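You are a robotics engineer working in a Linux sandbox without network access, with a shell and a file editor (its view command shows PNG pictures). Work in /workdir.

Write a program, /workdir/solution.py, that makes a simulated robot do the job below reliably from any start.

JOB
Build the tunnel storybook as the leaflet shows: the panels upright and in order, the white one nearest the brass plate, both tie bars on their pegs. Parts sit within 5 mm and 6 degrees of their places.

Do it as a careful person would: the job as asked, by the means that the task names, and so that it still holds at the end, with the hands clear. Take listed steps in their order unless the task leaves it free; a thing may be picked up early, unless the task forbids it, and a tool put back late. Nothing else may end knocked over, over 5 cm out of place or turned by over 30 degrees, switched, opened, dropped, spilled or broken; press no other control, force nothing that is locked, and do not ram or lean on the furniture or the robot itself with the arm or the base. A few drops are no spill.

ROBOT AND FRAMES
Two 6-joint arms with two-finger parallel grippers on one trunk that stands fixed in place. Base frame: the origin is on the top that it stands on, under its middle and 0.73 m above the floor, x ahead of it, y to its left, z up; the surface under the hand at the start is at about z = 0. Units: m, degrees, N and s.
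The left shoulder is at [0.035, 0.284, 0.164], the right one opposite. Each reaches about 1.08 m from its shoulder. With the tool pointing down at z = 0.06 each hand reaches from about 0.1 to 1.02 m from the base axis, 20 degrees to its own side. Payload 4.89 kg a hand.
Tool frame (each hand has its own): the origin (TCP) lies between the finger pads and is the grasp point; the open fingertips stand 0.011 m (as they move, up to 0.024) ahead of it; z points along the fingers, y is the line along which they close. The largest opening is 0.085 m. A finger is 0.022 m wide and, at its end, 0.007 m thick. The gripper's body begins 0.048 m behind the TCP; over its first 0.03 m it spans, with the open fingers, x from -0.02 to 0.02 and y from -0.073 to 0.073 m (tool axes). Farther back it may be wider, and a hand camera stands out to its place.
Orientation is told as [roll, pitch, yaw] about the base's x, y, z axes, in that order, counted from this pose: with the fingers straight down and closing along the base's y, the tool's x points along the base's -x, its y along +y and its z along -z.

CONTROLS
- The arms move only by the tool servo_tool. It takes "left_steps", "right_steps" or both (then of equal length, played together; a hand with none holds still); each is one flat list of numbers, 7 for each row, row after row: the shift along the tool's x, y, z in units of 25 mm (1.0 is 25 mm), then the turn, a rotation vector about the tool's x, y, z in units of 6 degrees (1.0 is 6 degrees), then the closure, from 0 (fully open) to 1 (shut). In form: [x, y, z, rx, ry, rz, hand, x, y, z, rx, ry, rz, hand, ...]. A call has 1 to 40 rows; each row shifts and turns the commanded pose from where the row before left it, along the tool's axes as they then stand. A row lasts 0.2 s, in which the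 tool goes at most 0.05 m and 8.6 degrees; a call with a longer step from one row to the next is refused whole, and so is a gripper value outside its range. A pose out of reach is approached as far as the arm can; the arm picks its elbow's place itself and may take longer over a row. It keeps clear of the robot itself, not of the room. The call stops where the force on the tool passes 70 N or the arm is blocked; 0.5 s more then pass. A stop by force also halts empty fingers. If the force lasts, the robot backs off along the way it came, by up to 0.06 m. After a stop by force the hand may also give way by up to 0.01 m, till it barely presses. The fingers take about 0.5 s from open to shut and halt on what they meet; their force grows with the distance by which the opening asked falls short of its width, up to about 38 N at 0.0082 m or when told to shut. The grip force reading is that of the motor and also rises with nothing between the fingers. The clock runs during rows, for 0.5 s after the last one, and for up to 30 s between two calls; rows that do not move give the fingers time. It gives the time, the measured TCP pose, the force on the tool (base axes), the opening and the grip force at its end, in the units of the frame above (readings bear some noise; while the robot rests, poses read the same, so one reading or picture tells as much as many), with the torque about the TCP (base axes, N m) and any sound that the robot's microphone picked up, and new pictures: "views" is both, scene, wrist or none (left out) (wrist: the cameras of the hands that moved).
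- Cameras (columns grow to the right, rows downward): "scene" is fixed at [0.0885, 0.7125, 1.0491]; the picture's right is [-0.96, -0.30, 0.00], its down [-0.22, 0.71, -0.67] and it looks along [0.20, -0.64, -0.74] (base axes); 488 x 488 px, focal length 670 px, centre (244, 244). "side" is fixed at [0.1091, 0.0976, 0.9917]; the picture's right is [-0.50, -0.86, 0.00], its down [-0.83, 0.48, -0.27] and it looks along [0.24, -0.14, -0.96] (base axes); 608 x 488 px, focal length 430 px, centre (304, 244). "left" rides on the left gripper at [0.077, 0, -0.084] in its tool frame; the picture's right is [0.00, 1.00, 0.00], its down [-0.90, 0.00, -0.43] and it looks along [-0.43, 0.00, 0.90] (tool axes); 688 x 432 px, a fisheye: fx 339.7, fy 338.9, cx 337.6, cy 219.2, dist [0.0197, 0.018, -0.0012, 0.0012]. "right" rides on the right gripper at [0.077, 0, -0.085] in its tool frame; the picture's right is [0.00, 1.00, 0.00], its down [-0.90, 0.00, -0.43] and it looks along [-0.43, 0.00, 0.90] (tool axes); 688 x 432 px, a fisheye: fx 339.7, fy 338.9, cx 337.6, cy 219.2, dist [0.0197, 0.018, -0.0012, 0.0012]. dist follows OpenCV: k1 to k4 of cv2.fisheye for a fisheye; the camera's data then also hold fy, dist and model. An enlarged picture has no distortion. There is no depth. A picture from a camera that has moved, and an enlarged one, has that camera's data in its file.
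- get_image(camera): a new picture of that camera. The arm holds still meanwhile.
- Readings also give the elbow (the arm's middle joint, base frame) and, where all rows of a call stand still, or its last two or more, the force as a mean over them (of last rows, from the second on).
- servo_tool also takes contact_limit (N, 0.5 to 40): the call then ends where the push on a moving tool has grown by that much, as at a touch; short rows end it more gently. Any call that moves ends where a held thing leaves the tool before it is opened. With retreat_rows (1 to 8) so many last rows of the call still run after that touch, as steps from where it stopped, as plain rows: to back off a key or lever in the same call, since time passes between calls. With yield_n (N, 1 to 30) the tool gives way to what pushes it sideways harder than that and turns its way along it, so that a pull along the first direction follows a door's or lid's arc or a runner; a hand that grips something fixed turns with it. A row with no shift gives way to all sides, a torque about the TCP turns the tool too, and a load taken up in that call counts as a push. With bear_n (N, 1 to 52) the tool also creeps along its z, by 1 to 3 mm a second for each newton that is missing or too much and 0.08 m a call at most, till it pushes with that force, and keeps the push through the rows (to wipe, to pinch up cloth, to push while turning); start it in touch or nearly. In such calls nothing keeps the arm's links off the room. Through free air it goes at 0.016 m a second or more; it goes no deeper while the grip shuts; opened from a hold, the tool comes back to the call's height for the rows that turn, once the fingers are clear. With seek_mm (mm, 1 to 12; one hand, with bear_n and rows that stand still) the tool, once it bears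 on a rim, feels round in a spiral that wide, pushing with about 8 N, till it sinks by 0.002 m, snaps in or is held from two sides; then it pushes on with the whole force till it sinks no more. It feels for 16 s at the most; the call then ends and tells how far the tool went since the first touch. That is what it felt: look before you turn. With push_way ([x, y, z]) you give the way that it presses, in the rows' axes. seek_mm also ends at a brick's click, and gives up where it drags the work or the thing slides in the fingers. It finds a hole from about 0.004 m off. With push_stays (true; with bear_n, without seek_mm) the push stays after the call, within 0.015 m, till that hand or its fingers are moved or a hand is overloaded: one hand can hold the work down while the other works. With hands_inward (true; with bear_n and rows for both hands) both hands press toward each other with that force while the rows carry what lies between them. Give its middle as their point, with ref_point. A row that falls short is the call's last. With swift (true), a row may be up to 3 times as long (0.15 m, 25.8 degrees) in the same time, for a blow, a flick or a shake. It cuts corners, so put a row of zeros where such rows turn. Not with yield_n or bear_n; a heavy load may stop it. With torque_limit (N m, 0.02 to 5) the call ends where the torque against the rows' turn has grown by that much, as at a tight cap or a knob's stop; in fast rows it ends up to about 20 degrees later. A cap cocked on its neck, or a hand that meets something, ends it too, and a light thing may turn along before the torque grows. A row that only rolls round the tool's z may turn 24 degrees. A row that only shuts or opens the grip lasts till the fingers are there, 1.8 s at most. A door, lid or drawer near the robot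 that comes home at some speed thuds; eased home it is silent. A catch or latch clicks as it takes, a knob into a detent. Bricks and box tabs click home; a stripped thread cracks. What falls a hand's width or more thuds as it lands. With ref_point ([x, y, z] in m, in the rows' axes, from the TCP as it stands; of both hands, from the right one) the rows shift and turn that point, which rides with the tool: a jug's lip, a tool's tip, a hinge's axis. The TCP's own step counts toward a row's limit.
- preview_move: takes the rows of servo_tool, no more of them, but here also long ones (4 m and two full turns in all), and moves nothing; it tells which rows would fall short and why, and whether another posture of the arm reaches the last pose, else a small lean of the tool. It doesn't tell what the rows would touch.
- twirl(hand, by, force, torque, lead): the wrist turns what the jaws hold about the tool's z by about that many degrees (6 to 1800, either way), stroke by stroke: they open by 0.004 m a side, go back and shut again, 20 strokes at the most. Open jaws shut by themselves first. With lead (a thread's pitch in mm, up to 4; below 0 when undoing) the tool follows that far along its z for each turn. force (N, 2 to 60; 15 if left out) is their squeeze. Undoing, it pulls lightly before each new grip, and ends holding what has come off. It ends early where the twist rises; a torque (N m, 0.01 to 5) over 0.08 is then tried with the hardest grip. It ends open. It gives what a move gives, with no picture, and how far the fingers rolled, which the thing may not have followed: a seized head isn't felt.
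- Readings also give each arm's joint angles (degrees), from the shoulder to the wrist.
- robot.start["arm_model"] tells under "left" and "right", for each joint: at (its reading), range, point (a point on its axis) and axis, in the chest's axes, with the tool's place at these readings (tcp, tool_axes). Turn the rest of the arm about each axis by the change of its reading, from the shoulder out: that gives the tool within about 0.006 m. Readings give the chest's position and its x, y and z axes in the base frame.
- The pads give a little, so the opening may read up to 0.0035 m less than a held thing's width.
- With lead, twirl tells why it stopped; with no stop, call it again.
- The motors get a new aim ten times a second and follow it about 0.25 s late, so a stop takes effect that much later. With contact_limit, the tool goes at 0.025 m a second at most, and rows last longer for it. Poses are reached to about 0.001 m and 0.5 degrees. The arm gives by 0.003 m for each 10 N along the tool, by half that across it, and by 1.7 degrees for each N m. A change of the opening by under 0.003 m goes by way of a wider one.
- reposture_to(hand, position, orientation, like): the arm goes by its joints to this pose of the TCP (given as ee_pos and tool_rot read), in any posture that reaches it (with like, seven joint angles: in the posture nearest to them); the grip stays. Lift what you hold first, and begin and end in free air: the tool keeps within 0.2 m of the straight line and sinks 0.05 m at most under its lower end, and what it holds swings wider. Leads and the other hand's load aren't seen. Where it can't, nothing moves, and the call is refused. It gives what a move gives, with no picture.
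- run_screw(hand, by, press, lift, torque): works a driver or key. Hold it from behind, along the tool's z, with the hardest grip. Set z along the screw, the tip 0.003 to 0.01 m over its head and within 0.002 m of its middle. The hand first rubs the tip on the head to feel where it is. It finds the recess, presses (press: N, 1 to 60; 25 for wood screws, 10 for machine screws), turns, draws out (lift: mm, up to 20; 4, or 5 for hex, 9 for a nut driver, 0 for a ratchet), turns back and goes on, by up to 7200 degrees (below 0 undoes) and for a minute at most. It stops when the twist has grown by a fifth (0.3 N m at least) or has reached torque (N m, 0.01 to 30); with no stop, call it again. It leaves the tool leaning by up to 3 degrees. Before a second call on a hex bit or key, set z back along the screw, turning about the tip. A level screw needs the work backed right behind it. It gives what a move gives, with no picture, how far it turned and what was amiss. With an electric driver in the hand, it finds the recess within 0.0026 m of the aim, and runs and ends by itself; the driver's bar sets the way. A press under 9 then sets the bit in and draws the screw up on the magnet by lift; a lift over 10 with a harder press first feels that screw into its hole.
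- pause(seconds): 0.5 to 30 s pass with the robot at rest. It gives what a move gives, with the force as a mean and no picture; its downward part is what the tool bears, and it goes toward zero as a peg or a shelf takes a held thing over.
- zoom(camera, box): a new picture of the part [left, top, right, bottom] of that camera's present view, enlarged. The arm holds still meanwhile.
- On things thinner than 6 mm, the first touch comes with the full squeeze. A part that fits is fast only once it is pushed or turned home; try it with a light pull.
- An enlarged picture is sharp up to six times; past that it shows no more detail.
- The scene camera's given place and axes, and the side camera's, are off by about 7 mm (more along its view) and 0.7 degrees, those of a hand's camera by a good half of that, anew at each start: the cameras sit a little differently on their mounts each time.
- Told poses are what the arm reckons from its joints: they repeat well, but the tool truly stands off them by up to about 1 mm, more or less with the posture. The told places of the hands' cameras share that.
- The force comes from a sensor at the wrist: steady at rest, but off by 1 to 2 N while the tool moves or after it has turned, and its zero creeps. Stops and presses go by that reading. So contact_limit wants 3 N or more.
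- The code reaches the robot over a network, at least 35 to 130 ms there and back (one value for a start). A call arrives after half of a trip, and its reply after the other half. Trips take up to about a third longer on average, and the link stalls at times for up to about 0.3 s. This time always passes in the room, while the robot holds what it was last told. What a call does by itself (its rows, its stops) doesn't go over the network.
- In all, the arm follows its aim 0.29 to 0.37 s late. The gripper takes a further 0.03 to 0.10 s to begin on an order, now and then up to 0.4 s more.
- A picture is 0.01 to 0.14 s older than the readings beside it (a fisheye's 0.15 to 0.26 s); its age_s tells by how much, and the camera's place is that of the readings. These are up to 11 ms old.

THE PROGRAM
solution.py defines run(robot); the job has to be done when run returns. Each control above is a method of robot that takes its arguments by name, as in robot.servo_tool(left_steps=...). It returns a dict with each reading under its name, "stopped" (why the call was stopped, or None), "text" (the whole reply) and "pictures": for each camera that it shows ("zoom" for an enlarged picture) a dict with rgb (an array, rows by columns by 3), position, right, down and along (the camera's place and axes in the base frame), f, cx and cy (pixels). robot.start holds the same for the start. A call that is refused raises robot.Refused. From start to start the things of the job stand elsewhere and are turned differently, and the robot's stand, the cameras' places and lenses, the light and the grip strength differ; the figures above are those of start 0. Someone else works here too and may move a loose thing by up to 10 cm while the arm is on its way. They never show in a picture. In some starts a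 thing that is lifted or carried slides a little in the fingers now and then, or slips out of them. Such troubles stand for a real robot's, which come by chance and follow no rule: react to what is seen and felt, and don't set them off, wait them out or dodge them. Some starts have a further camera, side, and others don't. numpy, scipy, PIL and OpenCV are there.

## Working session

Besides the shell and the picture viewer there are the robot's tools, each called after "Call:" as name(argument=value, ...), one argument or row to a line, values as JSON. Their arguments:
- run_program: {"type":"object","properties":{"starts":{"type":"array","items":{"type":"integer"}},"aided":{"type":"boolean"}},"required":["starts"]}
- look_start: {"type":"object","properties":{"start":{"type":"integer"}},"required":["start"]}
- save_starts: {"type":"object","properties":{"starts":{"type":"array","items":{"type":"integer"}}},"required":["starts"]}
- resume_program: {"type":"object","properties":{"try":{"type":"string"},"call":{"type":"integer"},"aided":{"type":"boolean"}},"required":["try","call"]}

Start 0 reads:
t: 0.0
left_ee_pos: [0.5245, 0.1994, 0.3169]
left_tool_rot: [0.0, 0.0, 0.0]
left_contact_force: [0.0, 0.0, 0.0]
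left_torque: [0.0, 0.0, 0.0]
left_gripper_width: 0.085
left_grasp_force: 0.2
left_joint angles: [10.3, 0.8, 0.0, 93.7, 94.4, 90.0, 10.3]
left_elbow: [0.0642, 0.412, 0.5891]
right_ee_pos: [0.6384, -0.2264, 0.2667]
right_tool_rot: [0.0, 0.0, 0.0]
right_contact_force: [0.0, 0.0, 0.0]
right_torque: [0.0, 0.0, 0.0]
right_gripper_width: 0.085
right_grasp_force: 0.1
right_joint angles: [5.8, 14.8, 0.0, 84.9, 99.7, 90.0, 5.8]
right_elbow: [0.1669, -0.402, 0.575]
chest position: [-0.0001, 0.0001, 0.1641]
chest axes: [[1.0, 0.0, 0.0], [0.0, 1.0, 0.0], [0.0, 0.0, 1.0]]
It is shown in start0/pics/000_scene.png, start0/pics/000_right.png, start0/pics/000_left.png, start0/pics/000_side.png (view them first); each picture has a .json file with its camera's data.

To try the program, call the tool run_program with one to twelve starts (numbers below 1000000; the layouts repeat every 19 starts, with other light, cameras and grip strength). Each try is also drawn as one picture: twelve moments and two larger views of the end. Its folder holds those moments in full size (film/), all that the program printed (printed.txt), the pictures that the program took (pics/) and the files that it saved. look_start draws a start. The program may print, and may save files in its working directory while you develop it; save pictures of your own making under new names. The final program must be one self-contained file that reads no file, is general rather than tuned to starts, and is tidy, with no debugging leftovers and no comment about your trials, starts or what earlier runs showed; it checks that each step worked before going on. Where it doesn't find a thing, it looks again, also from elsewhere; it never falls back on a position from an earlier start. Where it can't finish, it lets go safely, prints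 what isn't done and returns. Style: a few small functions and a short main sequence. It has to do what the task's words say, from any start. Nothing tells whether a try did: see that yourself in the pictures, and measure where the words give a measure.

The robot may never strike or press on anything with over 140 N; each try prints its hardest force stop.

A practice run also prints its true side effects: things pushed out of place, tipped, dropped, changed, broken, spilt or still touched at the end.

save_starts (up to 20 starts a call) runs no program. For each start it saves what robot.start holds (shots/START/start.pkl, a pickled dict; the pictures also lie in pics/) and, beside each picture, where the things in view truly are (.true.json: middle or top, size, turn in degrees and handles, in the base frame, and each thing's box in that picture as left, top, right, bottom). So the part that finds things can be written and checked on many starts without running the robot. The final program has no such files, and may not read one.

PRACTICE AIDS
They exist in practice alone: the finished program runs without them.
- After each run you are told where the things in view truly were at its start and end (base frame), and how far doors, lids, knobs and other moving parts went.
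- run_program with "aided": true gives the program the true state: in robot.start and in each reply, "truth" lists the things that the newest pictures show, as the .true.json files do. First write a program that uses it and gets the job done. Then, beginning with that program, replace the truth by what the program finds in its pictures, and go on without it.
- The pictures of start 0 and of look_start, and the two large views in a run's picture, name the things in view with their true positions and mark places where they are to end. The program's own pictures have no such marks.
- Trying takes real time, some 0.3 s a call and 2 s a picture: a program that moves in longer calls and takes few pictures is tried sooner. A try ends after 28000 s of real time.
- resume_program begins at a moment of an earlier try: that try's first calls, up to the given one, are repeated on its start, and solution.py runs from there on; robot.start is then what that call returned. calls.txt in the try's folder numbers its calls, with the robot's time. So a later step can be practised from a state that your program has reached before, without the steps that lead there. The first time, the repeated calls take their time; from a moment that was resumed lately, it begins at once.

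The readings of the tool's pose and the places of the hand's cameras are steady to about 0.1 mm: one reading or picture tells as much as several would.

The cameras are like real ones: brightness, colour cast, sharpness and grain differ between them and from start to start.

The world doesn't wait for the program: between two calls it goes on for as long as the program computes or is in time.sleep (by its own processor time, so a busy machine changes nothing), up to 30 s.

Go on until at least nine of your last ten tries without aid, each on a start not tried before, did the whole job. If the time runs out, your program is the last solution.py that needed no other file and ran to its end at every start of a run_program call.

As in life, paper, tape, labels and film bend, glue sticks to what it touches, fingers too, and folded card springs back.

```bash
cd /workdir; ls -laR . | head -50; cat start0/pics/*.json; nproc; free -g
```

```text
.:
total 16
drwxr-xr-x  4 agent agent 4096 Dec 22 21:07 .
drwxr-xr-x 22 root  root  4096 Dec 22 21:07 ..
drwxr-xr-x  2 agent agent 4096 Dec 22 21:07 pics
drwxr-xr-x  3 agent agent 4096 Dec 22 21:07 start0

./pics:
total 8
drwxr-xr-x 2 agent agent 4096 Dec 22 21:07 .
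drwxr-xr-x 4 agent agent 4096 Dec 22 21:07 ..

./start0:
total 12
drwxr-xr-x 3 agent agent 4096 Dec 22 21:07 .
drwxr-xr-x 4 agent agent 4096 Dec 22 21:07 ..
drwxr-xr-x 2 agent agent 4096 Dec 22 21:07 pics

./start0/pics:
total 1732
drwxr-xr-x 2 agent agent   4096 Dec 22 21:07 .
drwxr-xr-x 3 agent agent   4096 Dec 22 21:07 ..
-rw-r--r-- 1 agent agent    270 Jan  1  1970 000_left.json
-rw-r--r-- 1 agent agent 496470 Jan  1  1970 000_left.png
-rw-r--r-- 1 agent agent    271 Jan  1  1970 000_right.json
-rw-r--r-- 1 agent agent 380609 Jan  1  1970 000_right.png
-rw-r--r-- 1 agent agent    194 Jan  1  1970 000_scene.json
-rw-r--r-- 1 agent agent 379573 Jan  1  1970 000_scene.png
-rw-r--r-- 1 agent agent    198 Jan  1  1970 000_side.json
-rw-r--r-- 1 agent agent 483503 Jan  1  1970 000_side.png
{"position": [0.4472, 0.2001, 0.4019], "right": [0.0018, 1.0, 0.0015], "down": [0.9022, -0.0023, 0.4313], "along": [0.4313, 0.0006, -0.9022], "f": 339.7, "cx": 337.6, "cy": 219.2, "fy": 338.9, "dist": [0.0197, 0.018, -0.0012, 0.0012], "model": "fisheye", "age_s": 0.192}{"position": [0.5616, -0.2263, 0.3502], "right": [0.0011, 1.0, 0.0012], "down": [0.9023, -0.0014, 0.4311], "along": [0.4311, 0.0006, -0.9023], "f": 339.7, "cx": 337.6, "cy": 219.2, "fy": 338.9, "dist": [0.0197, 0.018, -0.0012, 0.0012], "model": "fisheye", "age_s": 0.204}{"position": [0.0885, 0.7125, 1.0491], "right": [-0.9553, -0.2956, 0.0], "down": [-0.2194, 0.7092, -0.67], "along": [0.198, -0.64, -0.7424], "f": 670.4, "cx": 244.0, "cy": 244.0, "age_s": 0.042}{"position": [0.1091, 0.0976, 0.9917], "right": [-0.5017, -0.865, 0.0], "down": [-0.8317, 0.4824, -0.2749], "along": [0.2378, -0.1379, -0.9615], "f": 430.5, "cx": 304.0, "cy": 244.0, "age_s": 0.061}2
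               total        used        free      shared  buff/cache   available
Mem:               3           0           3           0           0           3
Swap:              0           0           0
```

View /workdir/start0/pics/000_scene.png

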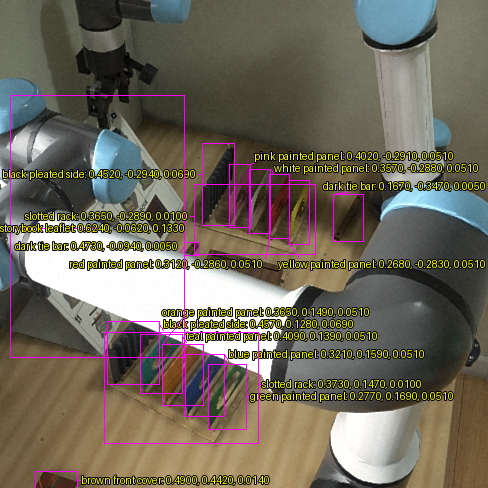

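View /workdir/start0/pics/000_right.png

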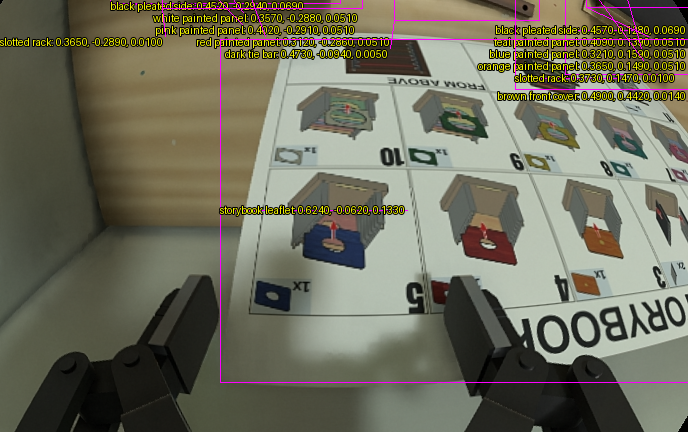

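View /workdir/start0/pics/000_left.png

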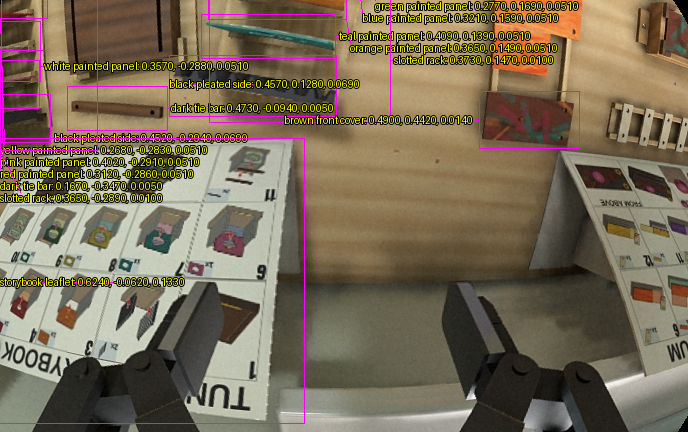

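View /workdir/start0/pics/000_side.png

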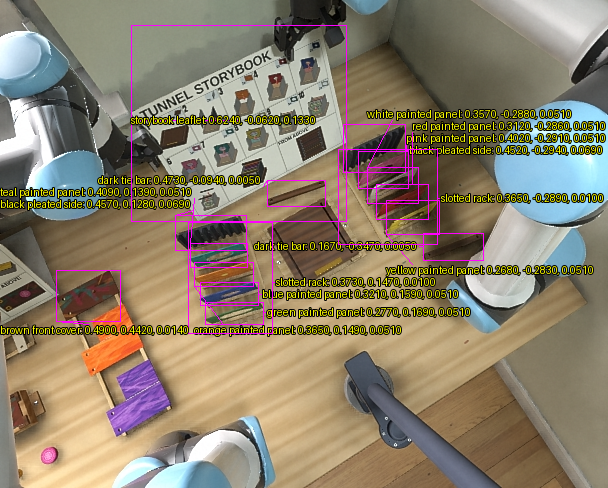

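Call:
save_starts(
  starts=[0,1,2,3,4,5,6,7,8,9,10,11,12,13,14,15,16,17,18],
)

```text
shots/0: start.pkl, pics/000_scene.true.json, pics/000_right.true.json, pics/000_left.true.json, pics/000_side.true.json
shots/1: start.pkl, pics/000_scene.true.json, pics/000_right.true.json, pics/000_left.true.json, pics/000_side.true.json
shots/2: start.pkl, pics/000_scene.true.json, pics/000_right.true.json, pics/000_left.true.json, pics/000_side.true.json
shots/3: start.pkl, pics/000_scene.true.json, pics/000_right.true.json, pics/000_left.true.json, pics/000_side.true.json
shots/4: start.pkl, pics/000_scene.true.json, pics/000_right.true.json, pics/000_left.true.json, pics/000_side.true.json
shots/5: start.pkl, pics/000_scene.true.json, pics/000_right.true.json, pics/000_left.true.json, pics/000_side.true.json
shots/6: start.pkl, pics/000_scene.true.json, pics/000_right.true.json, pics/000_left.true.json, pics/000_side.true.json
shots/7: start.pkl, pics/000_scene.true.json, pics/000_right.true.json, pics/000_left.true.json, pics/000_side.true.json
shots/8: start.pkl, pics/000_scene.true.json, pics/000_right.true.json, pics/000_left.true.json, pics/000_side.true.json
shots/9: start.pkl, pics/000_scene.true.json, pics/000_right.true.json, pics/000_left.true.json, pics/000_side.true.json
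shots/10: start.pkl, pics/000_scene.true.json, pics/000_right.true.json, pics/000_left.true.json, pics/000_side.true.json
shots/11: start.pkl, pics/000_scene.true.json, pics/000_right.true.json, pics/000_left.true.json, pics/000_side.true.json
shots/12: start.pkl, pics/000_scene.true.json, pics/000_right.true.json, pics/000_left.true.json, pics/000_side.true.json
shots/13: start.pkl, pics/000_scene.true.json, pics/000_right.true.json, pics/000_left.true.json, pics/000_side.true.json
shots/14: start.pkl, pics/000_scene.true.json, pics/000_right.true.json, pics/000_left.true.json, pics/000_side.true.json
shots/15: start.pkl, pics/000_scene.true.json, pics/000_right.true.json, pics/000_left.true.json, pics/000_side.true.json
shots/16: start.pkl, pics/000_scene.true.json, pics/000_right.true.json, pics/000_left.true.json, pics/000_side.true.json
shots/17: start.pkl, pics/000_scene.true.json, pics/000_right.true.json, pics/000_left.true.json, pics/000_side.true.json
shots/18: start.pkl, pics/000_scene.true.json, pics/000_right.true.json, pics/000_left.true.json, pics/000_side.true.json
```

```bash
cd /workdir; ls shots/0 shots/0/pics; cat shots/0/pics/000_side.true.json; python3 -c "
import pickle
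d=pickle.load(open('shots/0/start.pkl','rb'))
for k,v in d.items():
    if k=='pictures':
        for c,p in v.items(): print(c,{a:(b if a!='rgb' else b.shape) for a,b in p.items()})
    else: print(k,v)
"; python3 -V; pip list 2>/dev/null
```

```text
shots/0:
pics
start.pkl

shots/0/pics:
000_left.json
000_left.png
000_left.true.json
000_right.json
000_right.png
000_right.true.json
000_scene.json
000_scene.png
000_scene.true.json
000_side.json
000_side.png
000_side.true.json
{"time_s": 0.0, "things": [{"name": "black pleated side", "centre": [0.457, 0.128, 0.069], "size": [0.014, 0.142, 0.128], "yaw": 167.0, "tilt": 3, "foot_top_z": [0.005, 0.133], "box": [175, 215, 246, 250]}, {"name": "black pleated side", "centre": [0.452, -0.294, 0.069], "size": [0.014, 0.142, 0.128], "yaw": 176.0, "tilt": 3, "foot_top_z": [0.005, 0.133], "box": [343, 124, 405, 172]}, {"name": "white painted panel", "centre": [0.357, -0.288, 0.051], "size": [0.119, 0.002, 0.092], "yaw": -94.0, "tilt": 0, "foot_top_z": [0.005, 0.097], "box": [367, 167, 418, 203]}, {"name": "green painted panel", "centre": [0.277, 0.169, 0.051], "size": [0.119, 0.002, 0.092], "yaw": -103.0, "tilt": 0, "foot_top_z": [0.005, 0.097], "box": [205, 302, 263, 324]}, {"name": "yellow painted panel", "centre": [0.268, -0.283, 0.051], "size": [0.119, 0.002, 0.092], "yaw": -94.0, "tilt": 0, "foot_top_z": [0.005, 0.097], "box": [386, 200, 439, 234]}, {"name": "teal painted panel", "centre": [0.409, 0.139, 0.051], "size": [0.119, 0.002, 0.092], "yaw": -103.0, "tilt": 0, "foot_top_z": [0.005, 0.097], "box": [190, 243, 247, 267]}, {"name": "pink painted panel", "centre": [0.402, -0.291, 0.051], "size": [0.119, 0.002, 0.092], "yaw": -94.0, "tilt": 0, "foot_top_z": [0.005, 0.097], "box": [358, 151, 408, 188]}, {"name": "blue painted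 panel", "centre": [0.321, 0.159, 0.051], "size": [0.119, 0.002, 0.092], "yaw": -103.0, "tilt": 0, "foot_top_z": [0.005, 0.097], "box": [200, 282, 258, 305]}, {"name": "red painted panel", "centre": [0.312, -0.286, 0.051], "size": [0.119, 0.002, 0.092], "yaw": -94.0, "tilt": 0, "foot_top_z": [0.005, 0.097], "box": [376, 184, 428, 219]}, {"name": "orange painted panel", "centre": [0.365, 0.149, 0.051], "size": [0.119, 0.002, 0.092], "yaw": -103.0, "tilt": 0, "foot_top_z": [0.005, 0.097], "box": [194, 262, 253, 286]}, {"name": "dark tie bar", "centre": [0.167, -0.347, 0.005], "size": [0.148, 0.014, 0.01], "yaw": 80.0, "tilt": 0, "foot_top_z": [0.0, 0.01], "box": [423, 233, 483, 260]}, {"name": "dark tie bar", "centre": [0.473, -0.094, 0.005], "size": [0.148, 0.014, 0.01], "yaw": 80.0, "tilt": 0, "foot_top_z": [0.0, 0.01], "box": [267, 180, 325, 206]}, {"name": "storybook leaflet", "centre": [0.624, -0.062, 0.133], "size": [0.42, 0.193, 0.265], "yaw": -90.0, "tilt": 0, "foot_top_z": [0.0, 0.265], "box": [131, 25, 346, 221]}, {"name": "slotted rack", "centre": [0.373, 0.147, 0.01], "size": [0.15, 0.23, 0.02], "yaw": -103.0, "tilt": 0, "foot_top_z": [0.0, 0.02], "box": [188, 222, 272, 333]}, {"name": "slotted rack", "centre": [0.365, -0.289, 0.01], "size": [0.15, 0.23, 0.02], "yaw": -94.0, "tilt": 0, "foot_top_z": [0.0, 0.02], "box": [338, 149, 437, 244]}, {"name": "brown front cover", "centre": [0.49, 0.442, 0.014], "size": [0.129, 0.059, 0.008], "yaw": -90.0, "tilt": 0, "foot_top_z": [0.01, 0.018], "box": [56, 270, 120, 321]}]}stopped None
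text t: 0.0
left_ee_pos: [0.5245, 0.1994, 0.3169]
left_tool_rot: [0.0, 0.0, 0.0]
left_contact_force: [0.0, 0.0, 0.0]
left_torque: [0.0, 0.0, 0.0]
left_gripper_width: 0.085
left_grasp_force: 0.2
left_joint angles: [10.3, 0.8, 0.0, 93.7, 94.4, 90.0, 10.3]
left_elbow: [0.0642, 0.412, 0.5891]
right_ee_pos: [0.6384, -0.2264, 0.2667]
right_tool_rot: [0.0, 0.0, 0.0]
right_contact_force: [0.0, 0.0, 0.0]
right_torque: [0.0, 0.0, 0.0]
right_gripper_width: 0.085
right_grasp_force: 0.1
right_joint angles: [5.8, 14.8, 0.0, 84.9, 99.7, 90.0, 5.8]
right_elbow: [0.1669, -0.402, 0.575]
chest position: [-0.0001, 0.0001, 0.1641]
chest axes: [[1.0, 0.0, 0.0], [0.0, 1.0, 0.0], [0.0, 0.0, 1.0]]
t 0.0
left_ee_pos [0.5245, 0.1994, 0.3169]
left_tool_rot [0.0, 0.0, 0.0]
left_contact_force [0.0, 0.0, 0.0]
left_torque [0.0, 0.0, 0.0]
left_gripper_width 0.085
left_grasp_force 0.2
left_joint angles [10.3, 0.8, 0.0, 93.7, 94.4, 90.0, 10.3]
left_elbow [0.0642, 0.412, 0.5891]
right_ee_pos [0.6384, -0.2264, 0.2667]
right_tool_rot [0.0, 0.0, 0.0]
right_contact_force [0.0, 0.0, 0.0]
right_torque [0.0, 0.0, 0.0]
right_gripper_width 0.085
right_grasp_force 0.1
right_joint angles [5.8, 14.8, 0.0, 84.9, 99.7, 90.0, 5.8]
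right_elbow [0.1669, -0.402, 0.575]
chest position [-0.0001, 0.0001, 0.1641]
chest axes [[1.0, 0.0, 0.0], [0.0, 1.0, 0.0], [0.0, 0.0, 1.0]]
scene {'position': array([0.0885, 0.7125, 1.0491]), 'right': array([-0.9553, -0.2956,  0.    ]), 'down': array([-0.2194,  0.7092, -0.67  ]), 'along': array([ 0.198 , -0.64  , -0.7424]), 'f': 670.4, 'cx': 244.0, 'cy': 244.0, 'age_s': 0.042, 'rgb': (488, 488, 3)}
right {'position': array([ 0.5616, -0.2263,  0.3502]), 'right': array([0.0011, 1.    , 0.0012]), 'down': array([ 0.9023, -0.0014,  0.4311]), 'along': array([ 4.311e-01,  6.000e-04, -9.023e-01]), 'f': 339.7, 'cx': 337.6, 'cy': 219.2, 'fy': 338.9, 'dist': array([ 0.0197,  0.018 , -0.0012,  0.0012]), 'model': 'fisheye', 'age_s': 0.204, 'rgb': (432, 688, 3)}
left {'position': array([0.4472, 0.2001, 0.4019]), 'right': array([0.0018, 1.    , 0.0015]), 'down': array([ 0.9022, -0.0023,  0.4313]), 'along': array([ 4.313e-01,  6.000e-04, -9.022e-01]), 'f': 339.7, 'cx': 337.6, 'cy': 219.2, 'fy': 338.9, 'dist': array([ 0.0197,  0.018 , -0.0012,  0.0012]), 'model': 'fisheye', 'age_s': 0.192, 'rgb': (432, 688, 3)}
side {'position': array([0.1091, 0.0976, 0.9917]), 'right': array([-0.5017, -0.865 ,  0.    ]), 'down': array([-0.8317,  0.4824, -0.2749]), 'along': array([ 0.2378, -0.1379, -0.9615]), 'f': 430.5, 'cx': 304.0, 'cy': 244.0, 'age_s': 0.061, 'rgb': (488, 608, 3)}
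arm_model {'left': {'at': [10.31, 0.75, 0.0, 93.65, 94.43, 90.0, 10.29], 'range': [[-170.0, 170.0], [-95.0, 112.0], [0.0, 0.0], [2.0, 164.0], [-66.0, 273.0], [-170.0, 170.0], [-175.0, 175.0]], 'point': [[0.06, 0.42, 0.0], [0.0353, 0.2842, 0.0], [0.0353, 0.2842, 0.0], [0.0642, 0.4121, 0.425], [0.4488, 0.3422, 0.3949], [0.426, 0.2172, 0.3949], [0.5245, 0.1993, 0.295]], 'axis': [[0.0, 0.0, -1.0], [0.1789, 0.9839, 0.0], [0.0, 0.0, 0.0], [0.1789, 0.9839, 0.0], [-0.1789, -0.9839, 0.0], [0.9839, -0.1789, 0.0004], [-0.0004, 0.0002, 1.0]], 'slides': [False, False, False, False, False, False, False], 'tcp': [0.5245, 0.1993, 0.1529], 'tool_axes': [[-1.0, 0.0004, -0.0004], [0.0004, 1.0, -0.0002], [0.0004, -0.0002, -1.0]]}, 'right': {'at': [5.82, 14.82, 0.0, 84.89, 99.73, 90.0, 5.83], 'range': [[-170.0, 170.0], [-95.0, 112.0], [0.0, 0.0], [2.0, 164.0], [-66.0, 273.0], [-170.0, 170.0], [-175.0, 175.0]], 'point': [[0.06, -0.42, 0.0], [0.046, -0.2827, 0.0], [0.046, -0.2827, 0.0], [0.1674, -0.402, 0.4109], [0.5518, -0.3628, 0.3448], [0.539, -0.2365, 0.3448], [0.6385, -0.2264, 0.2448]], 'axis': [[0.0, 0.0, 1.0], [-0.1014, 0.9948, 0.0], [0.0, 0.0, 0.0], [-0.1014, 0.9948, 0.0], [0.1014, -0.9948, 0.0], [-0.9948, -0.1014, -0.0004], [0.0004, 0.0, -1.0]], 'slides': [False, False, False, False, False, False, False], 'tcp': [0.6385, -0.2264, 0.1028], 'tool_axes': [[-1.0, 0.0002, -0.0004], [0.0002, 1.0, 0.0], [0.0004, 0.0, -1.0]]}}
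Python 3.13.15
```

```bash
cd /workdir; cat > lst.py <<'E'
import json,pickle,glob
for s in range(19):
    d=pickle.load(open(f'shots/{s}/start.pkl','rb'))
    print('==',s,list(d['pictures']),d['left_ee_pos'],d['right_ee_pos'],d['chest position'], d['pictures']['scene']['position'])
    seen={}
    for f in glob.glob(f'shots/{s}/pics/*.true.json'):
        for t in json.load(open(f))['things']:
            seen[(t['name'],tuple(t['centre']))]=t
    for k in sorted(seen):
        t=seen[k]
        if 'panel' in t['name'] and s>2 and 'white' not in t['name']: continue
        print('  ',t['name'],t['centre'],t['size'],t['yaw'],t['tilt'],{a:b for a,b in t.items() if a not in('name','centre','size','yaw','tilt','box','foot_top_z')} or '')
E
python3 lst.py; python3 -c "
import pickle,cv2,numpy as np
ims=[]
for s in range(19):
    d=pickle.load(open(f'shots/{s}/start.pkl','rb'))
    ims.append(d['pictures']['side']['rgb'][:,:,::-1])
ims.append(ims[0]*0)
ims=[cv2.resize(i,(608,488)) for i in ims]
for k in range(3):
    cv2.imwrite(f'pics/m{k}.png',np.vstack([np.hstack(ims[k*6+r*3:k*6+r*3+3]) for r in range(2)]))
"
```

```text
== 0 ['scene', 'right', 'left', 'side'] [0.5245, 0.1994, 0.3169] [0.6384, -0.2264, 0.2667] [-0.0001, 0.0001, 0.1641] [0.0885 0.7125 1.0491]
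   black pleated side [0.452, -0.294, 0.069] [0.014, 0.142, 0.128] 176.0 3 
   black pleated side [0.457, 0.128, 0.069] [0.014, 0.142, 0.128] 167.0 3 
   blue painted panel [0.321, 0.159, 0.051] [0.119, 0.002, 0.092] -103.0 0 
   brown front cover [0.49, 0.442, 0.014] [0.129, 0.059, 0.008] -90.0 0 
   dark tie bar [0.167, -0.347, 0.005] [0.148, 0.014, 0.01] 80.0 0 
   dark tie bar [0.473, -0.094, 0.005] [0.148, 0.014, 0.01] 80.0 0 
   green painted panel [0.277, 0.169, 0.051] [0.119, 0.002, 0.092] -103.0 0 
   orange painted panel [0.365, 0.149, 0.051] [0.119, 0.002, 0.092] -103.0 0 
   pink painted panel [0.402, -0.291, 0.051] [0.119, 0.002, 0.092] -94.0 0 
   red painted panel [0.312, -0.286, 0.051] [0.119, 0.002, 0.092] -94.0 0 
   slotted rack [0.365, -0.289, 0.01] [0.15, 0.23, 0.02] -94.0 0 
   slotted rack [0.373, 0.147, 0.01] [0.15, 0.23, 0.02] -103.0 0 
   storybook leaflet [0.624, -0.062, 0.133] [0.42, 0.193, 0.265] -90.0 0 
   teal painted panel [0.409, 0.139, 0.051] [0.119, 0.002, 0.092] -103.0 0 
   white painted panel [0.357, -0.288, 0.051] [0.119, 0.002, 0.092] -94.0 0 
   yellow painted panel [0.268, -0.283, 0.051] [0.119, 0.002, 0.092] -94.0 0 
== 1 ['scene', 'right', 'left', 'side'] [0.6327, 0.3301, 0.2992] [0.5386, -0.1576, 0.328] [0.0002, -0.0, 0.1641] [0.1554 0.7424 0.6348]
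   black pleated side [0.457, -0.307, 0.069] [0.014, 0.142, 0.128] -176.0 3 
   black pleated side [0.501, 0.162, 0.069] [0.014, 0.142, 0.128] -175.0 3 
   blue painted panel [0.362, 0.15, 0.051] [0.119, 0.002, 0.092] -85.0 0 
   brown front cover [0.54, 0.442, 0.014] [0.129, 0.059, 0.008] -90.0 0 
   dark tie bar [0.18, -0.067, 0.005] [0.148, 0.014, 0.01] 81.0 0 
   dark tie bar [0.528, -0.055, 0.005] [0.148, 0.014, 0.01] -93.0 0 
   dark wooden plinth [0.39, -0.062, 0.019] [0.156, 0.156, 0.026] -90.0 0 
   green painted panel [0.317, 0.146, 0.051] [0.119, 0.002, 0.092] -85.0 0 Traceback (most recent call last):
  File "/workdir/lst.py", line 12, in <module>
    print('  ',t['name'],t['centre'],t['size'],t['yaw'],t['tilt'],{a:b for a,b in t.items() if a not in('name','centre','size','yaw','tilt','box','foot_top_z')} or '')
                                     ~^^^^^^^^
KeyError: 'size'
```

View /workdir/pics/m0.png

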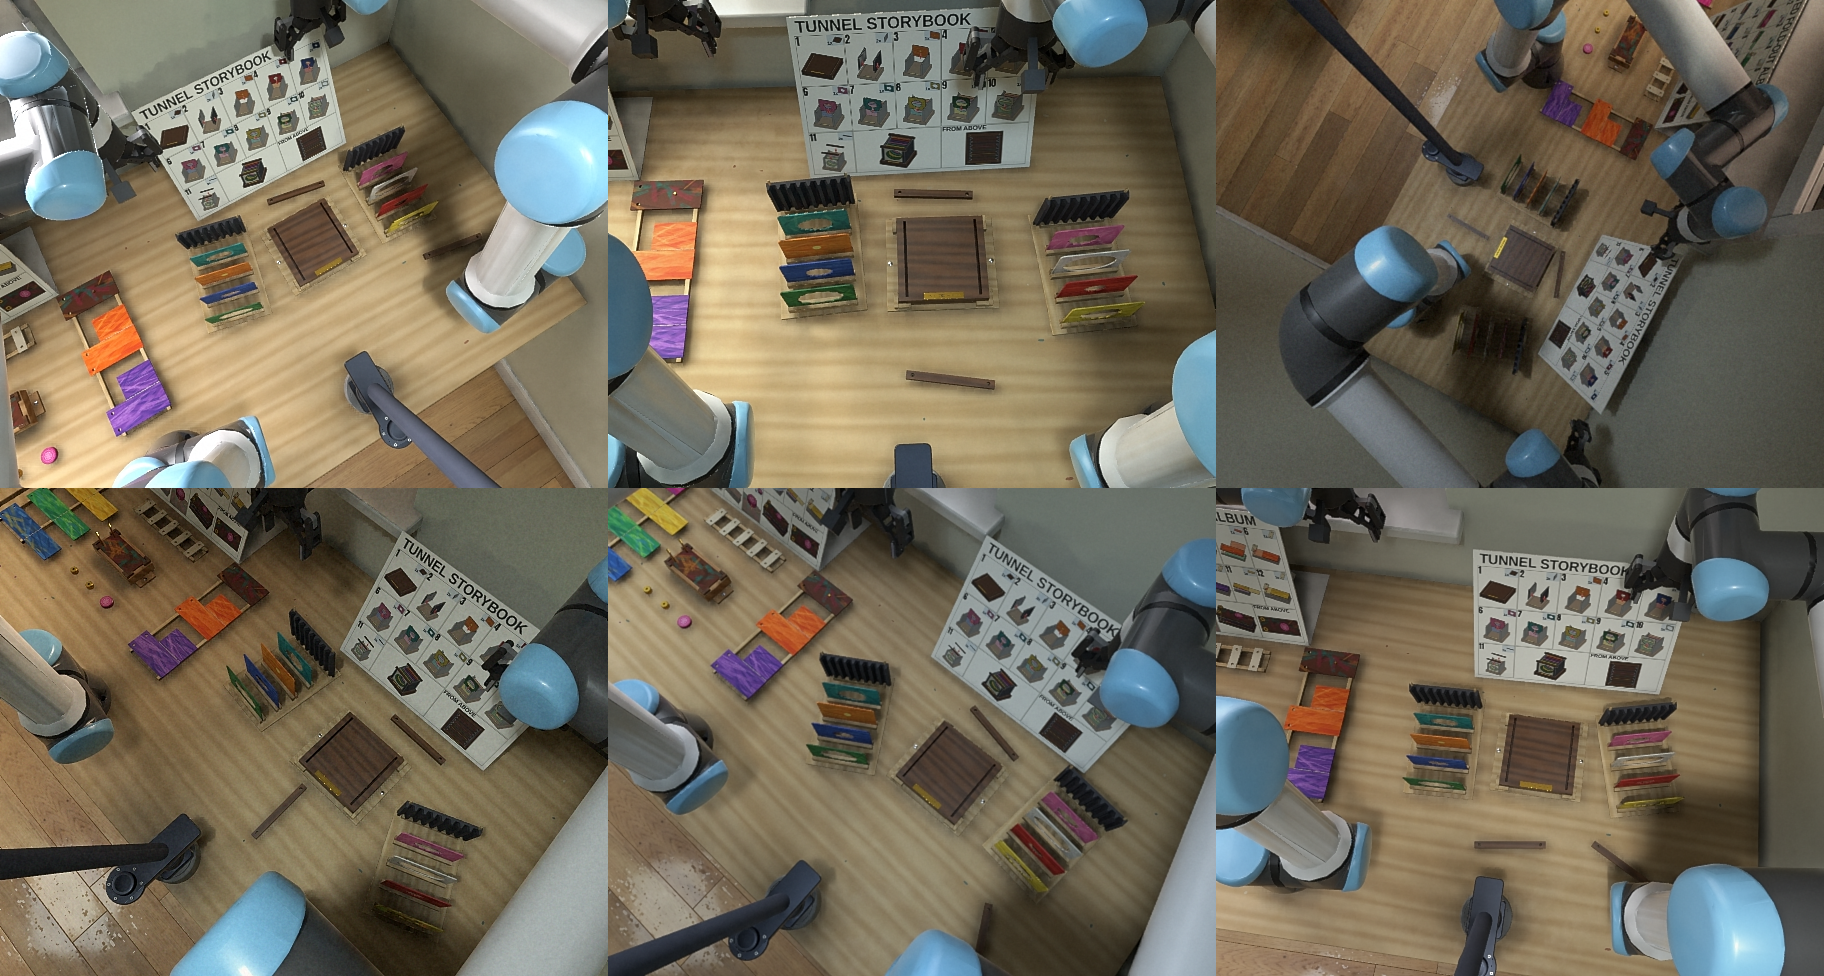

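```bash
cd /workdir; cat > lst.py <<'E'
import json,pickle,glob
for s in range(19):
    d=pickle.load(open(f'shots/{s}/start.pkl','rb'))
    print('==',s,list(d['pictures'])[3:],d['left_ee_pos'],d['right_ee_pos'], d['pictures']['scene']['position'])
    seen={}
    for f in glob.glob(f'shots/{s}/pics/*.true.json'):
        for t in json.load(open(f))['things']:
            seen[(t['name'],tuple(t.get('centre',[])))]=t
    o=[]
    for k in sorted(seen):
        t=seen[k]
        if 'size' not in t:
            if s==1: print(t)
            continue
        if 'panel' in t['name'] or 'pleated' in t['name'] or 'cover' in t['name']: continue
        o.append(f"{t['name'].split()[-1]} {t['centre'][:2]} {t['yaw']}")
    print('; '.join(o))
E
python3 lst.py
```

```text
== 0 ['side'] [0.5245, 0.1994, 0.3169] [0.6384, -0.2264, 0.2667] [0.0885 0.7125 1.0491]
bar [0.167, -0.347] 80.0; bar [0.473, -0.094] 80.0; rack [0.365, -0.289] -94.0; rack [0.373, 0.147] -103.0; leaflet [0.624, -0.062] -90.0
== 1 ['side'] [0.6327, 0.3301, 0.2992] [0.5386, -0.1576, 0.328] [0.1554 0.7424 0.6348]
{'name': 'orange page flap', 'centre': [0.455, 0.42, 0.012], 'moves': 'turns', 'axis': [0.0, -1.0, 0.0], 'pivot': [0.428, 0.42, 0.013], 'now': -0.0, 'shut_open': [180.0, 0.0], 'box': [386, -51, 474, 8]}
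bar [0.18, -0.067] 81.0; bar [0.528, -0.055] -93.0; plinth [0.39, -0.062] -90.0; leaflet [0.671, -0.031] -89.0
== 2 ['side'] [0.5594, 0.0422, 0.2825] [0.5715, -0.4926, 0.2796] [-0.2425  0.3149  0.7601]
bar [0.096, -0.151] -2.0; bar [0.419, -0.152] -72.0; rack [0.244, 0.044] -93.0; rack [0.32, -0.414] -73.0; leaflet [0.572, -0.192] -92.0
== 3 ['side'] [0.5227, 0.2042, 0.3188] [0.5453, -0.2747, 0.3202] [0.1381 0.3697 0.8468]
bar [0.212, -0.079] -179.0; bar [0.534, -0.178] -92.0; rack [0.428, 0.137] -97.0; leaflet [0.674, -0.112] -90.0
== 4 ['side'] [0.5446, 0.2468, 0.3476] [0.5814, -0.1994, 0.3124] [0.0893 0.4214 0.8751]
bar [0.175, -0.317] -154.0; bar [0.524, -0.079] -103.0; plinth [0.39, -0.062] -90.0; rack [0.424, -0.295] -97.0; leaflet [0.672, -0.067] -90.0
== 5 ['side'] [0.6422, 0.3366, 0.2928] [0.5518, -0.2304, 0.3392] [0.6166 1.145  1.3684]
bar [0.134, -0.261] 61.0; bar [0.143, -0.025] 98.0; rack [0.357, -0.273] -76.0; leaflet [0.608, -0.098] -88.0
== 6 ['side'] [0.5975, 0.3108, 0.2934] [0.5362, -0.1646, 0.2552] [0.4917 0.8796 1.0491]
bar [0.162, -0.086] 151.0; bar [0.475, -0.056] -98.0; plinth [0.34, -0.062] -90.0; leaflet [0.617, 0.008] -89.0
== 7 ['side'] [0.6073, 0.3995, 0.3573] [0.5365, -0.1648, 0.2705] [0.258  0.834  0.6738]
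bar [0.193, -0.043] -90.0; bar [0.483, -0.103] -102.0; plinth [0.34, -0.062] -90.0; rack [0.298, -0.3] -64.0; leaflet [0.617, -0.106] -90.0
== 8 ['side'] [0.5922, 0.2355, 0.2931] [0.5259, -0.1947, 0.3021] [0.3688 1.5774 1.5644]
bar [0.203, -0.065] -102.0; bar [0.515, -0.041] 90.0; plinth [0.39, -0.062] -90.0; leaflet [0.663, -0.075] -86.0
== 9 ['side'] [0.6521, 0.3893, 0.259] [0.6089, -0.1994, 0.2665] [0.2481 0.8209 0.6823]
leaflet [0.624, 0.713] -90.0; bar [0.147, -0.146] 5.0; bar [0.479, -0.09] 70.0; leaflet [0.624, -0.062] -90.0
== 10 ['side'] [0.6524, 0.2788, 0.2636] [0.5593, -0.2096, 0.3397] [-0.0898 -0.0042  0.8401]
bar [0.201, 0.093] 103.0; bar [0.547, -0.188] -91.0; rack [0.437, 0.134] -95.0; leaflet [0.674, -0.112] -90.0
== 11 ['side'] [0.5936, 0.1942, 0.3167] [0.6006, -0.2549, 0.3209] [0.3065 0.6331 0.6147]
bar [0.197, -0.175] 168.0; bar [0.513, -0.157] -93.0; rack [0.423, 0.095] -99.0; leaflet [0.662, -0.157] -91.0
== 12 ['side'] [0.5485, 0.3773, 0.2812] [0.5414, -0.1469, 0.3437] [0.146  1.4714 0.9927]
bar [0.172, -0.094] -98.0; bar [0.483, -0.068] -76.0; page [0.35, 0.442] -90.0; leaflet [0.624, -0.062] -90.0
== 13 ['side'] [0.6429, 0.2881, 0.283] [0.6543, -0.3641, 0.2868] [0.4635 1.1066 1.3879]
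bar [0.137, -0.147] -113.0; bar [0.533, -0.093] -95.0; rack [0.426, -0.32] -92.0; leaflet [0.669, -0.139] -88.0
== 14 ['side'] [0.5354, 0.168, 0.2639] [0.6329, -0.3678, 0.3462] [-0.8888  1.1973  1.2925]
bar [0.228, -0.022] -87.0; bar [0.522, -0.129] -87.0; rack [0.381, 0.106] -100.0; leaflet [0.654, -0.12] -89.0
== 15 ['side'] [0.6178, 0.3757, 0.2564] [0.5482, -0.1226, 0.3344] [0.3757 0.573  0.9112]
bar [0.095, 0.051] 71.0; bar [0.474, -0.087] -96.0; page [0.35, 0.442] -90.0; leaflet [0.607, -0.095] -89.0
== 16 ['side'] [0.4942, 0.2655, 0.3351] [0.5228, -0.2038, 0.2496] [0.1323 0.7567 0.4389]
bar [0.145, -0.186] 175.0; bar [0.191, -0.019] -124.0; plinth [0.34, -0.062] -90.0; rack [0.349, -0.328] -104.0; leaflet [0.605, -0.14] -93.0
== 17 ['side'] [0.6443, 0.3817, 0.3094] [0.5889, -0.204, 0.3247] [0.4142 0.5659 0.9694]
leaflet [0.624, 0.713] -90.0; bar [0.135, 0.006] -176.0; bar [0.479, 0.008] -89.0; leaflet [0.617, -0.018] -89.0
== 18 ['side'] [0.5461, 0.129, 0.3383] [0.51, -0.3413, 0.2629] [0.1687 0.3983 0.8486]
bar [0.114, -0.102] 61.0; bar [0.516, -0.12] -89.0; plinth [0.39, -0.112] -90.0; rack [0.314, 0.076] -88.0; rack [0.387, -0.346] -99.0; leaflet [0.657, -0.034] -86.0
```

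Call:
look_start(
  start=1,
)

```text
t: 0.0
left_ee_pos: [0.6327, 0.3301, 0.2992]
left_tool_rot: [0.0, 0.0, 0.0]
left_contact_force: [0.0, 0.0, 0.0]
left_torque: [0.0, 0.0, 0.0]
left_gripper_width: 0.0853
left_grasp_force: 0.0
left_joint angles: [-4.4, 10.1, 0.0, 85.9, 96.0, 90.0, -4.4]
left_elbow: [0.1351, 0.419, 0.582]
right_ee_pos: [0.5386, -0.1576, 0.328]
right_tool_rot: [0.0, -0.1, -0.1]
right_contact_force: [0.0, 0.0, 0.0]
right_torque: [0.0, 0.0, 0.0]
right_gripper_width: 0.0853
right_grasp_force: 0.1
right_joint angles: [14.5, 5.0, 0.0, 87.5, 92.6, 90.0, 14.6]
right_elbow: [0.0941, -0.4041, 0.5871]
chest position: [0.0002, -0.0, 0.1641]
chest axes: [[1.0, 0.0, 0.0], [0.0, 1.0, 0.0], [0.0, 0.0, 1.0]]
pictures: runs/002_start1/pics/000_scene.png, runs/002_start1/pics/000_right.png, runs/002_start1/pics/000_left.png, runs/002_start1/pics/000_side.png
```

View /workdir/runs/002_start1/pics/000_side.png

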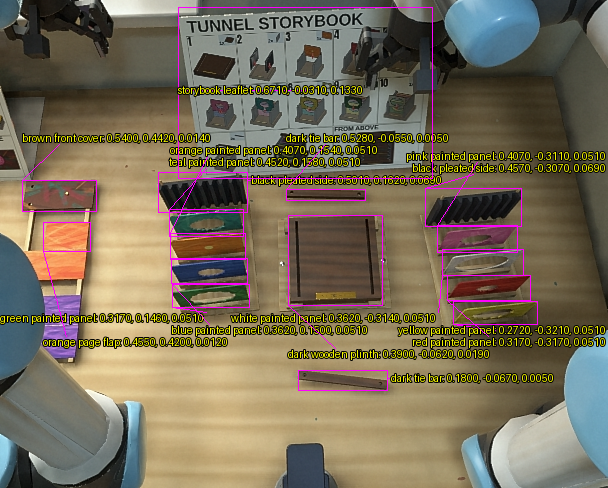

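View /workdir/pics/m1.png

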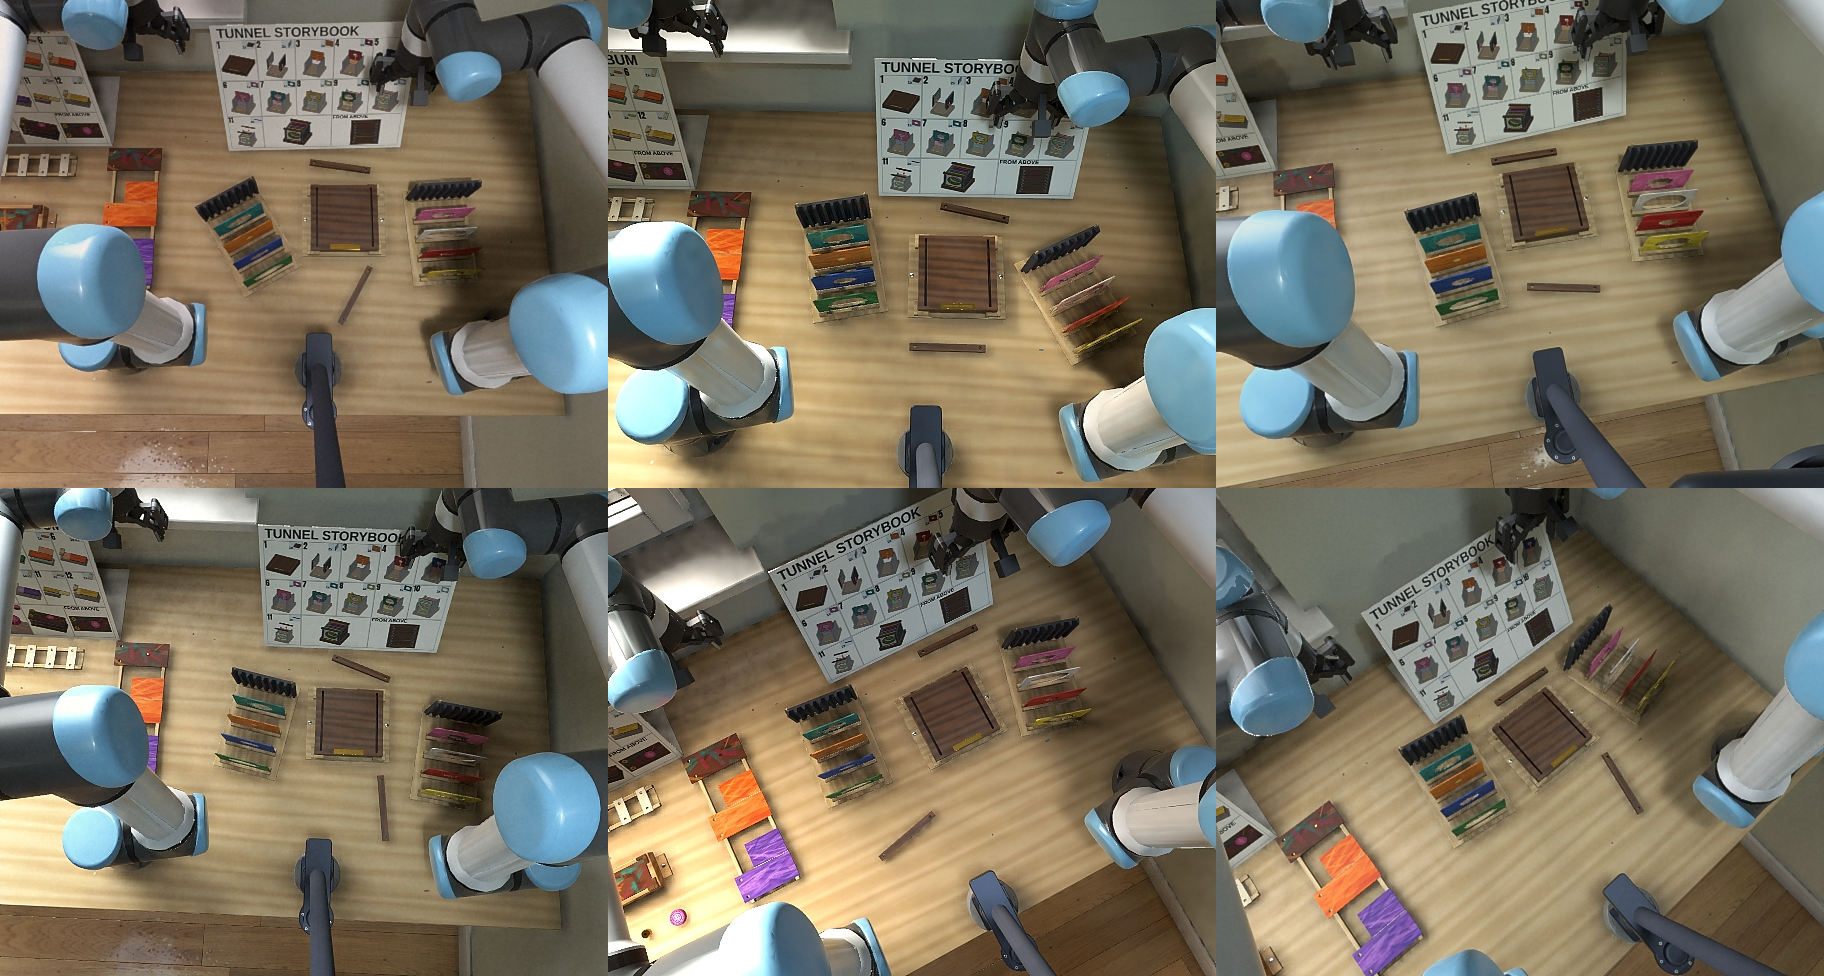

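View /workdir/pics/m2.png

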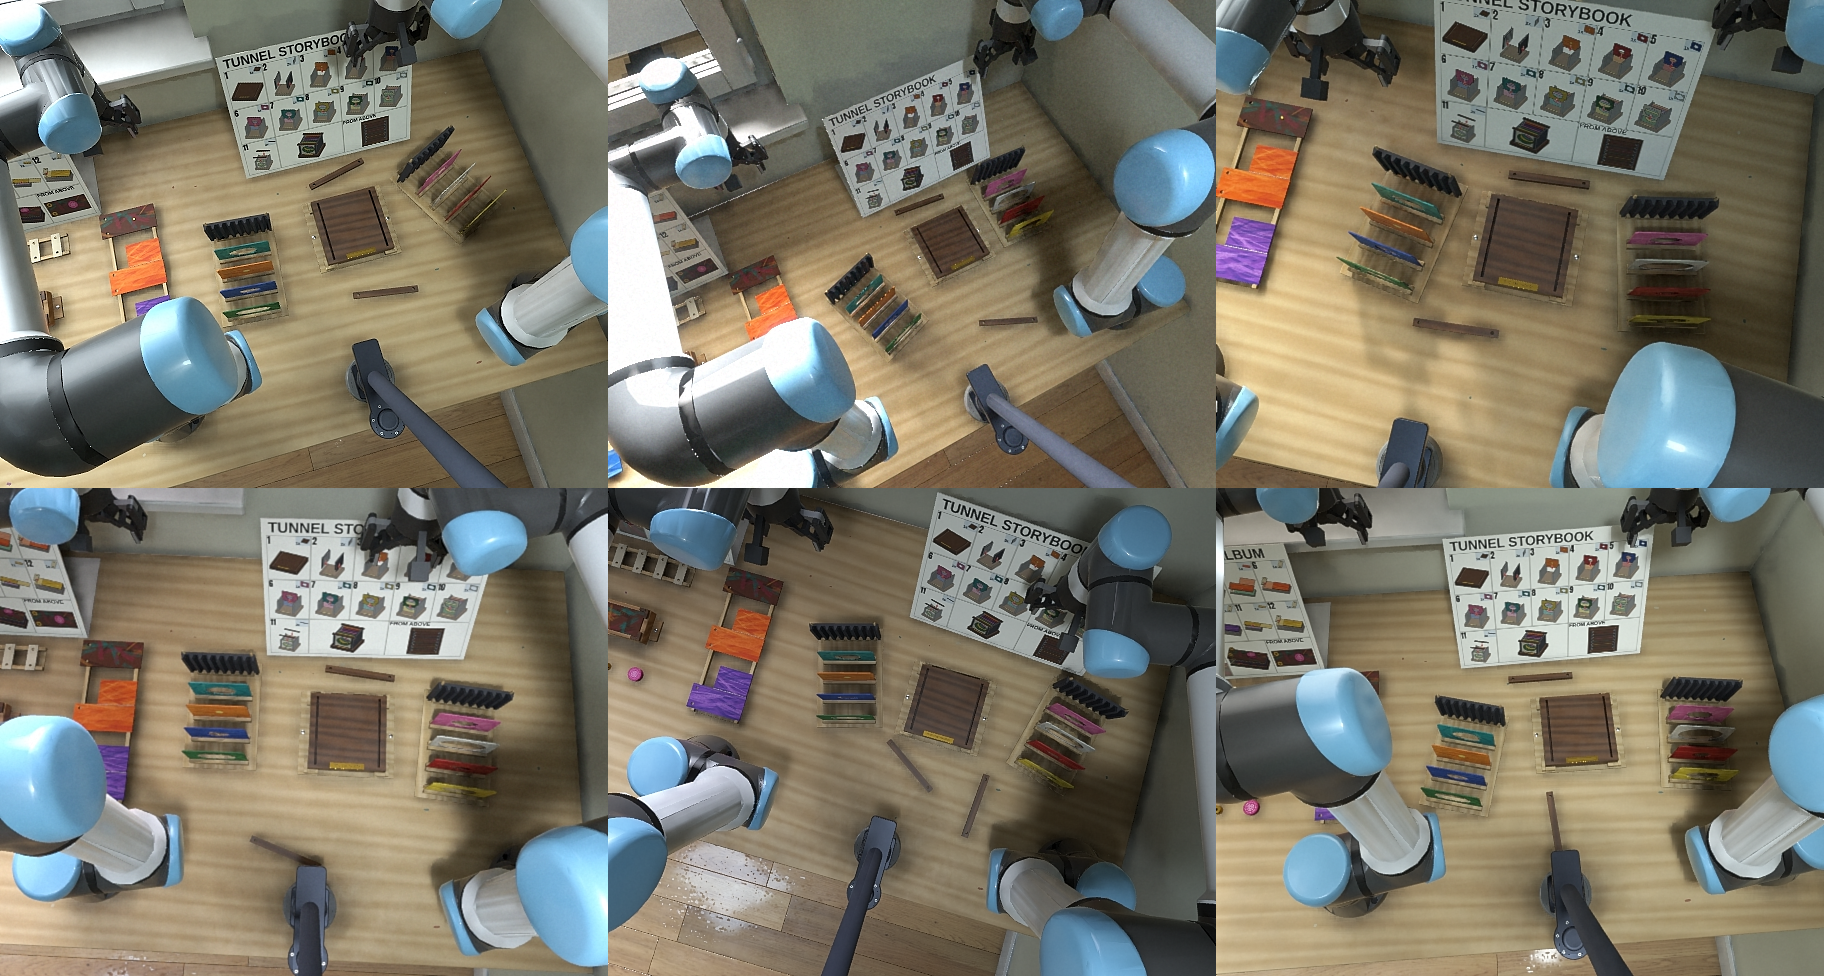

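```bash
cd /workdir; cat > base.py <<'E'
import pickle, json
import cv2
import numpy as np
from scipy.spatial.transform import Rotation as Rot

DOWN = np.diag([-1.0, 1.0, -1.0])
def orient(roll=0, pitch=0, yaw=0):
    return Rot.from_euler('xyz', [roll, pitch, yaw], degrees=True).as_matrix() @ DOWN

class Arm:
    def __init__(s, robot, name):
        s.robot, s.name, s.grip = robot, name, 0.0
        s.read(robot.start)
    def read(s, r):
        s.last = r
        s.p = np.array(r[s.name + '_ee_pos']); s.R = orient(*r[s.name + '_tool_rot'])
        s.width = r[s.name + '_gripper_width']; s.force = np.array(r[s.name + '_contact_force'])
        return r
    def rows(s, pts, step=0.04, turn=8.0):
        p, R, out = s.p, s.R, []
        for q, Q in pts:
            q = np.array(q, float)
            w = Rot.from_matrix(R.T @ Q).as_rotvec()
            n = max(1, int(np.ceil(max(np.linalg.norm(q - p) / step, np.degrees(np.linalg.norm(w)) / turn))))
            d = (q - p) / n
            for i in range(n):
                out.append([*(R.T @ d / 0.025), *(np.degrees(w / n) / 6), s.grip])
                R = R @ Rot.from_rotvec(w / n).as_matrix()
            p = q
        return out
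    def play(s, rows, **kw):
        for i in range(0, len(rows), 40):
            r = s.read(s.robot.servo_tool(**{s.name + '_steps': [float(v) for row in rows[i:i + 40] for v in row]}, **kw))
            if r['stopped']:
                print('STOP', r['stopped']); break
        return r
    def go(s, p, R=None, step=0.04, **kw):
        return s.play(s.rows([(p, s.R if R is None else R)], step), **kw)
    def jaws(s, g, n=1):
        s.grip = g
        return s.play([[0] * 6 + [g]] * n)

def keep(name, pic):
    pickle.dump(pic, open(name + '.pkl', 'wb'))
    cv2.imwrite(name + '.png', pic['rgb'][:, :, ::-1])
E
cat base.py > solution.py; cat >> solution.py <<'E'
def run(robot):
    L, R = Arm(robot, 'left'), Arm(robot, 'right')
    R.go([0.45, -0.03, 0.36]); R.go([0.47, -0.03, 0.30], orient(0, -25, 0))
    print(R.last['text'])
    r = robot.get_image(camera='right'); keep('leaf', r['pictures']['right']); print(r['text']); print(r.keys())
    for i,(x,y) in enumerate([(130,20),(330,20),(130,150),(330,150)]):
        r = robot.zoom(camera='right', box=[x,y,x+220,y+160]); keep(f'leafz{i}', r['pictures']['zoom'])
    print({k:(v if k!='rgb' else v.shape) for k,v in r['pictures']['zoom'].items()})
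    R.go([0.40, -0.062, 0.17], orient(0, 25, 0))
    r = robot.get_image(camera='right'); keep('plinth', r['pictures']['right']); print(json.dumps(r['truth']))
    print(R.last['text'])
    R.go([0.40, -0.31, 0.22], orient(0, 0, 0))
    r = robot.get_image(camera='right'); keep('rack', r['pictures']['right'])
    R.go([0.50, -0.31, 0.19], orient(0, 25, 0))
    r = robot.get_image(camera='right'); keep('sidetop', r['pictures']['right'])
E
```

```text
(no output)
```

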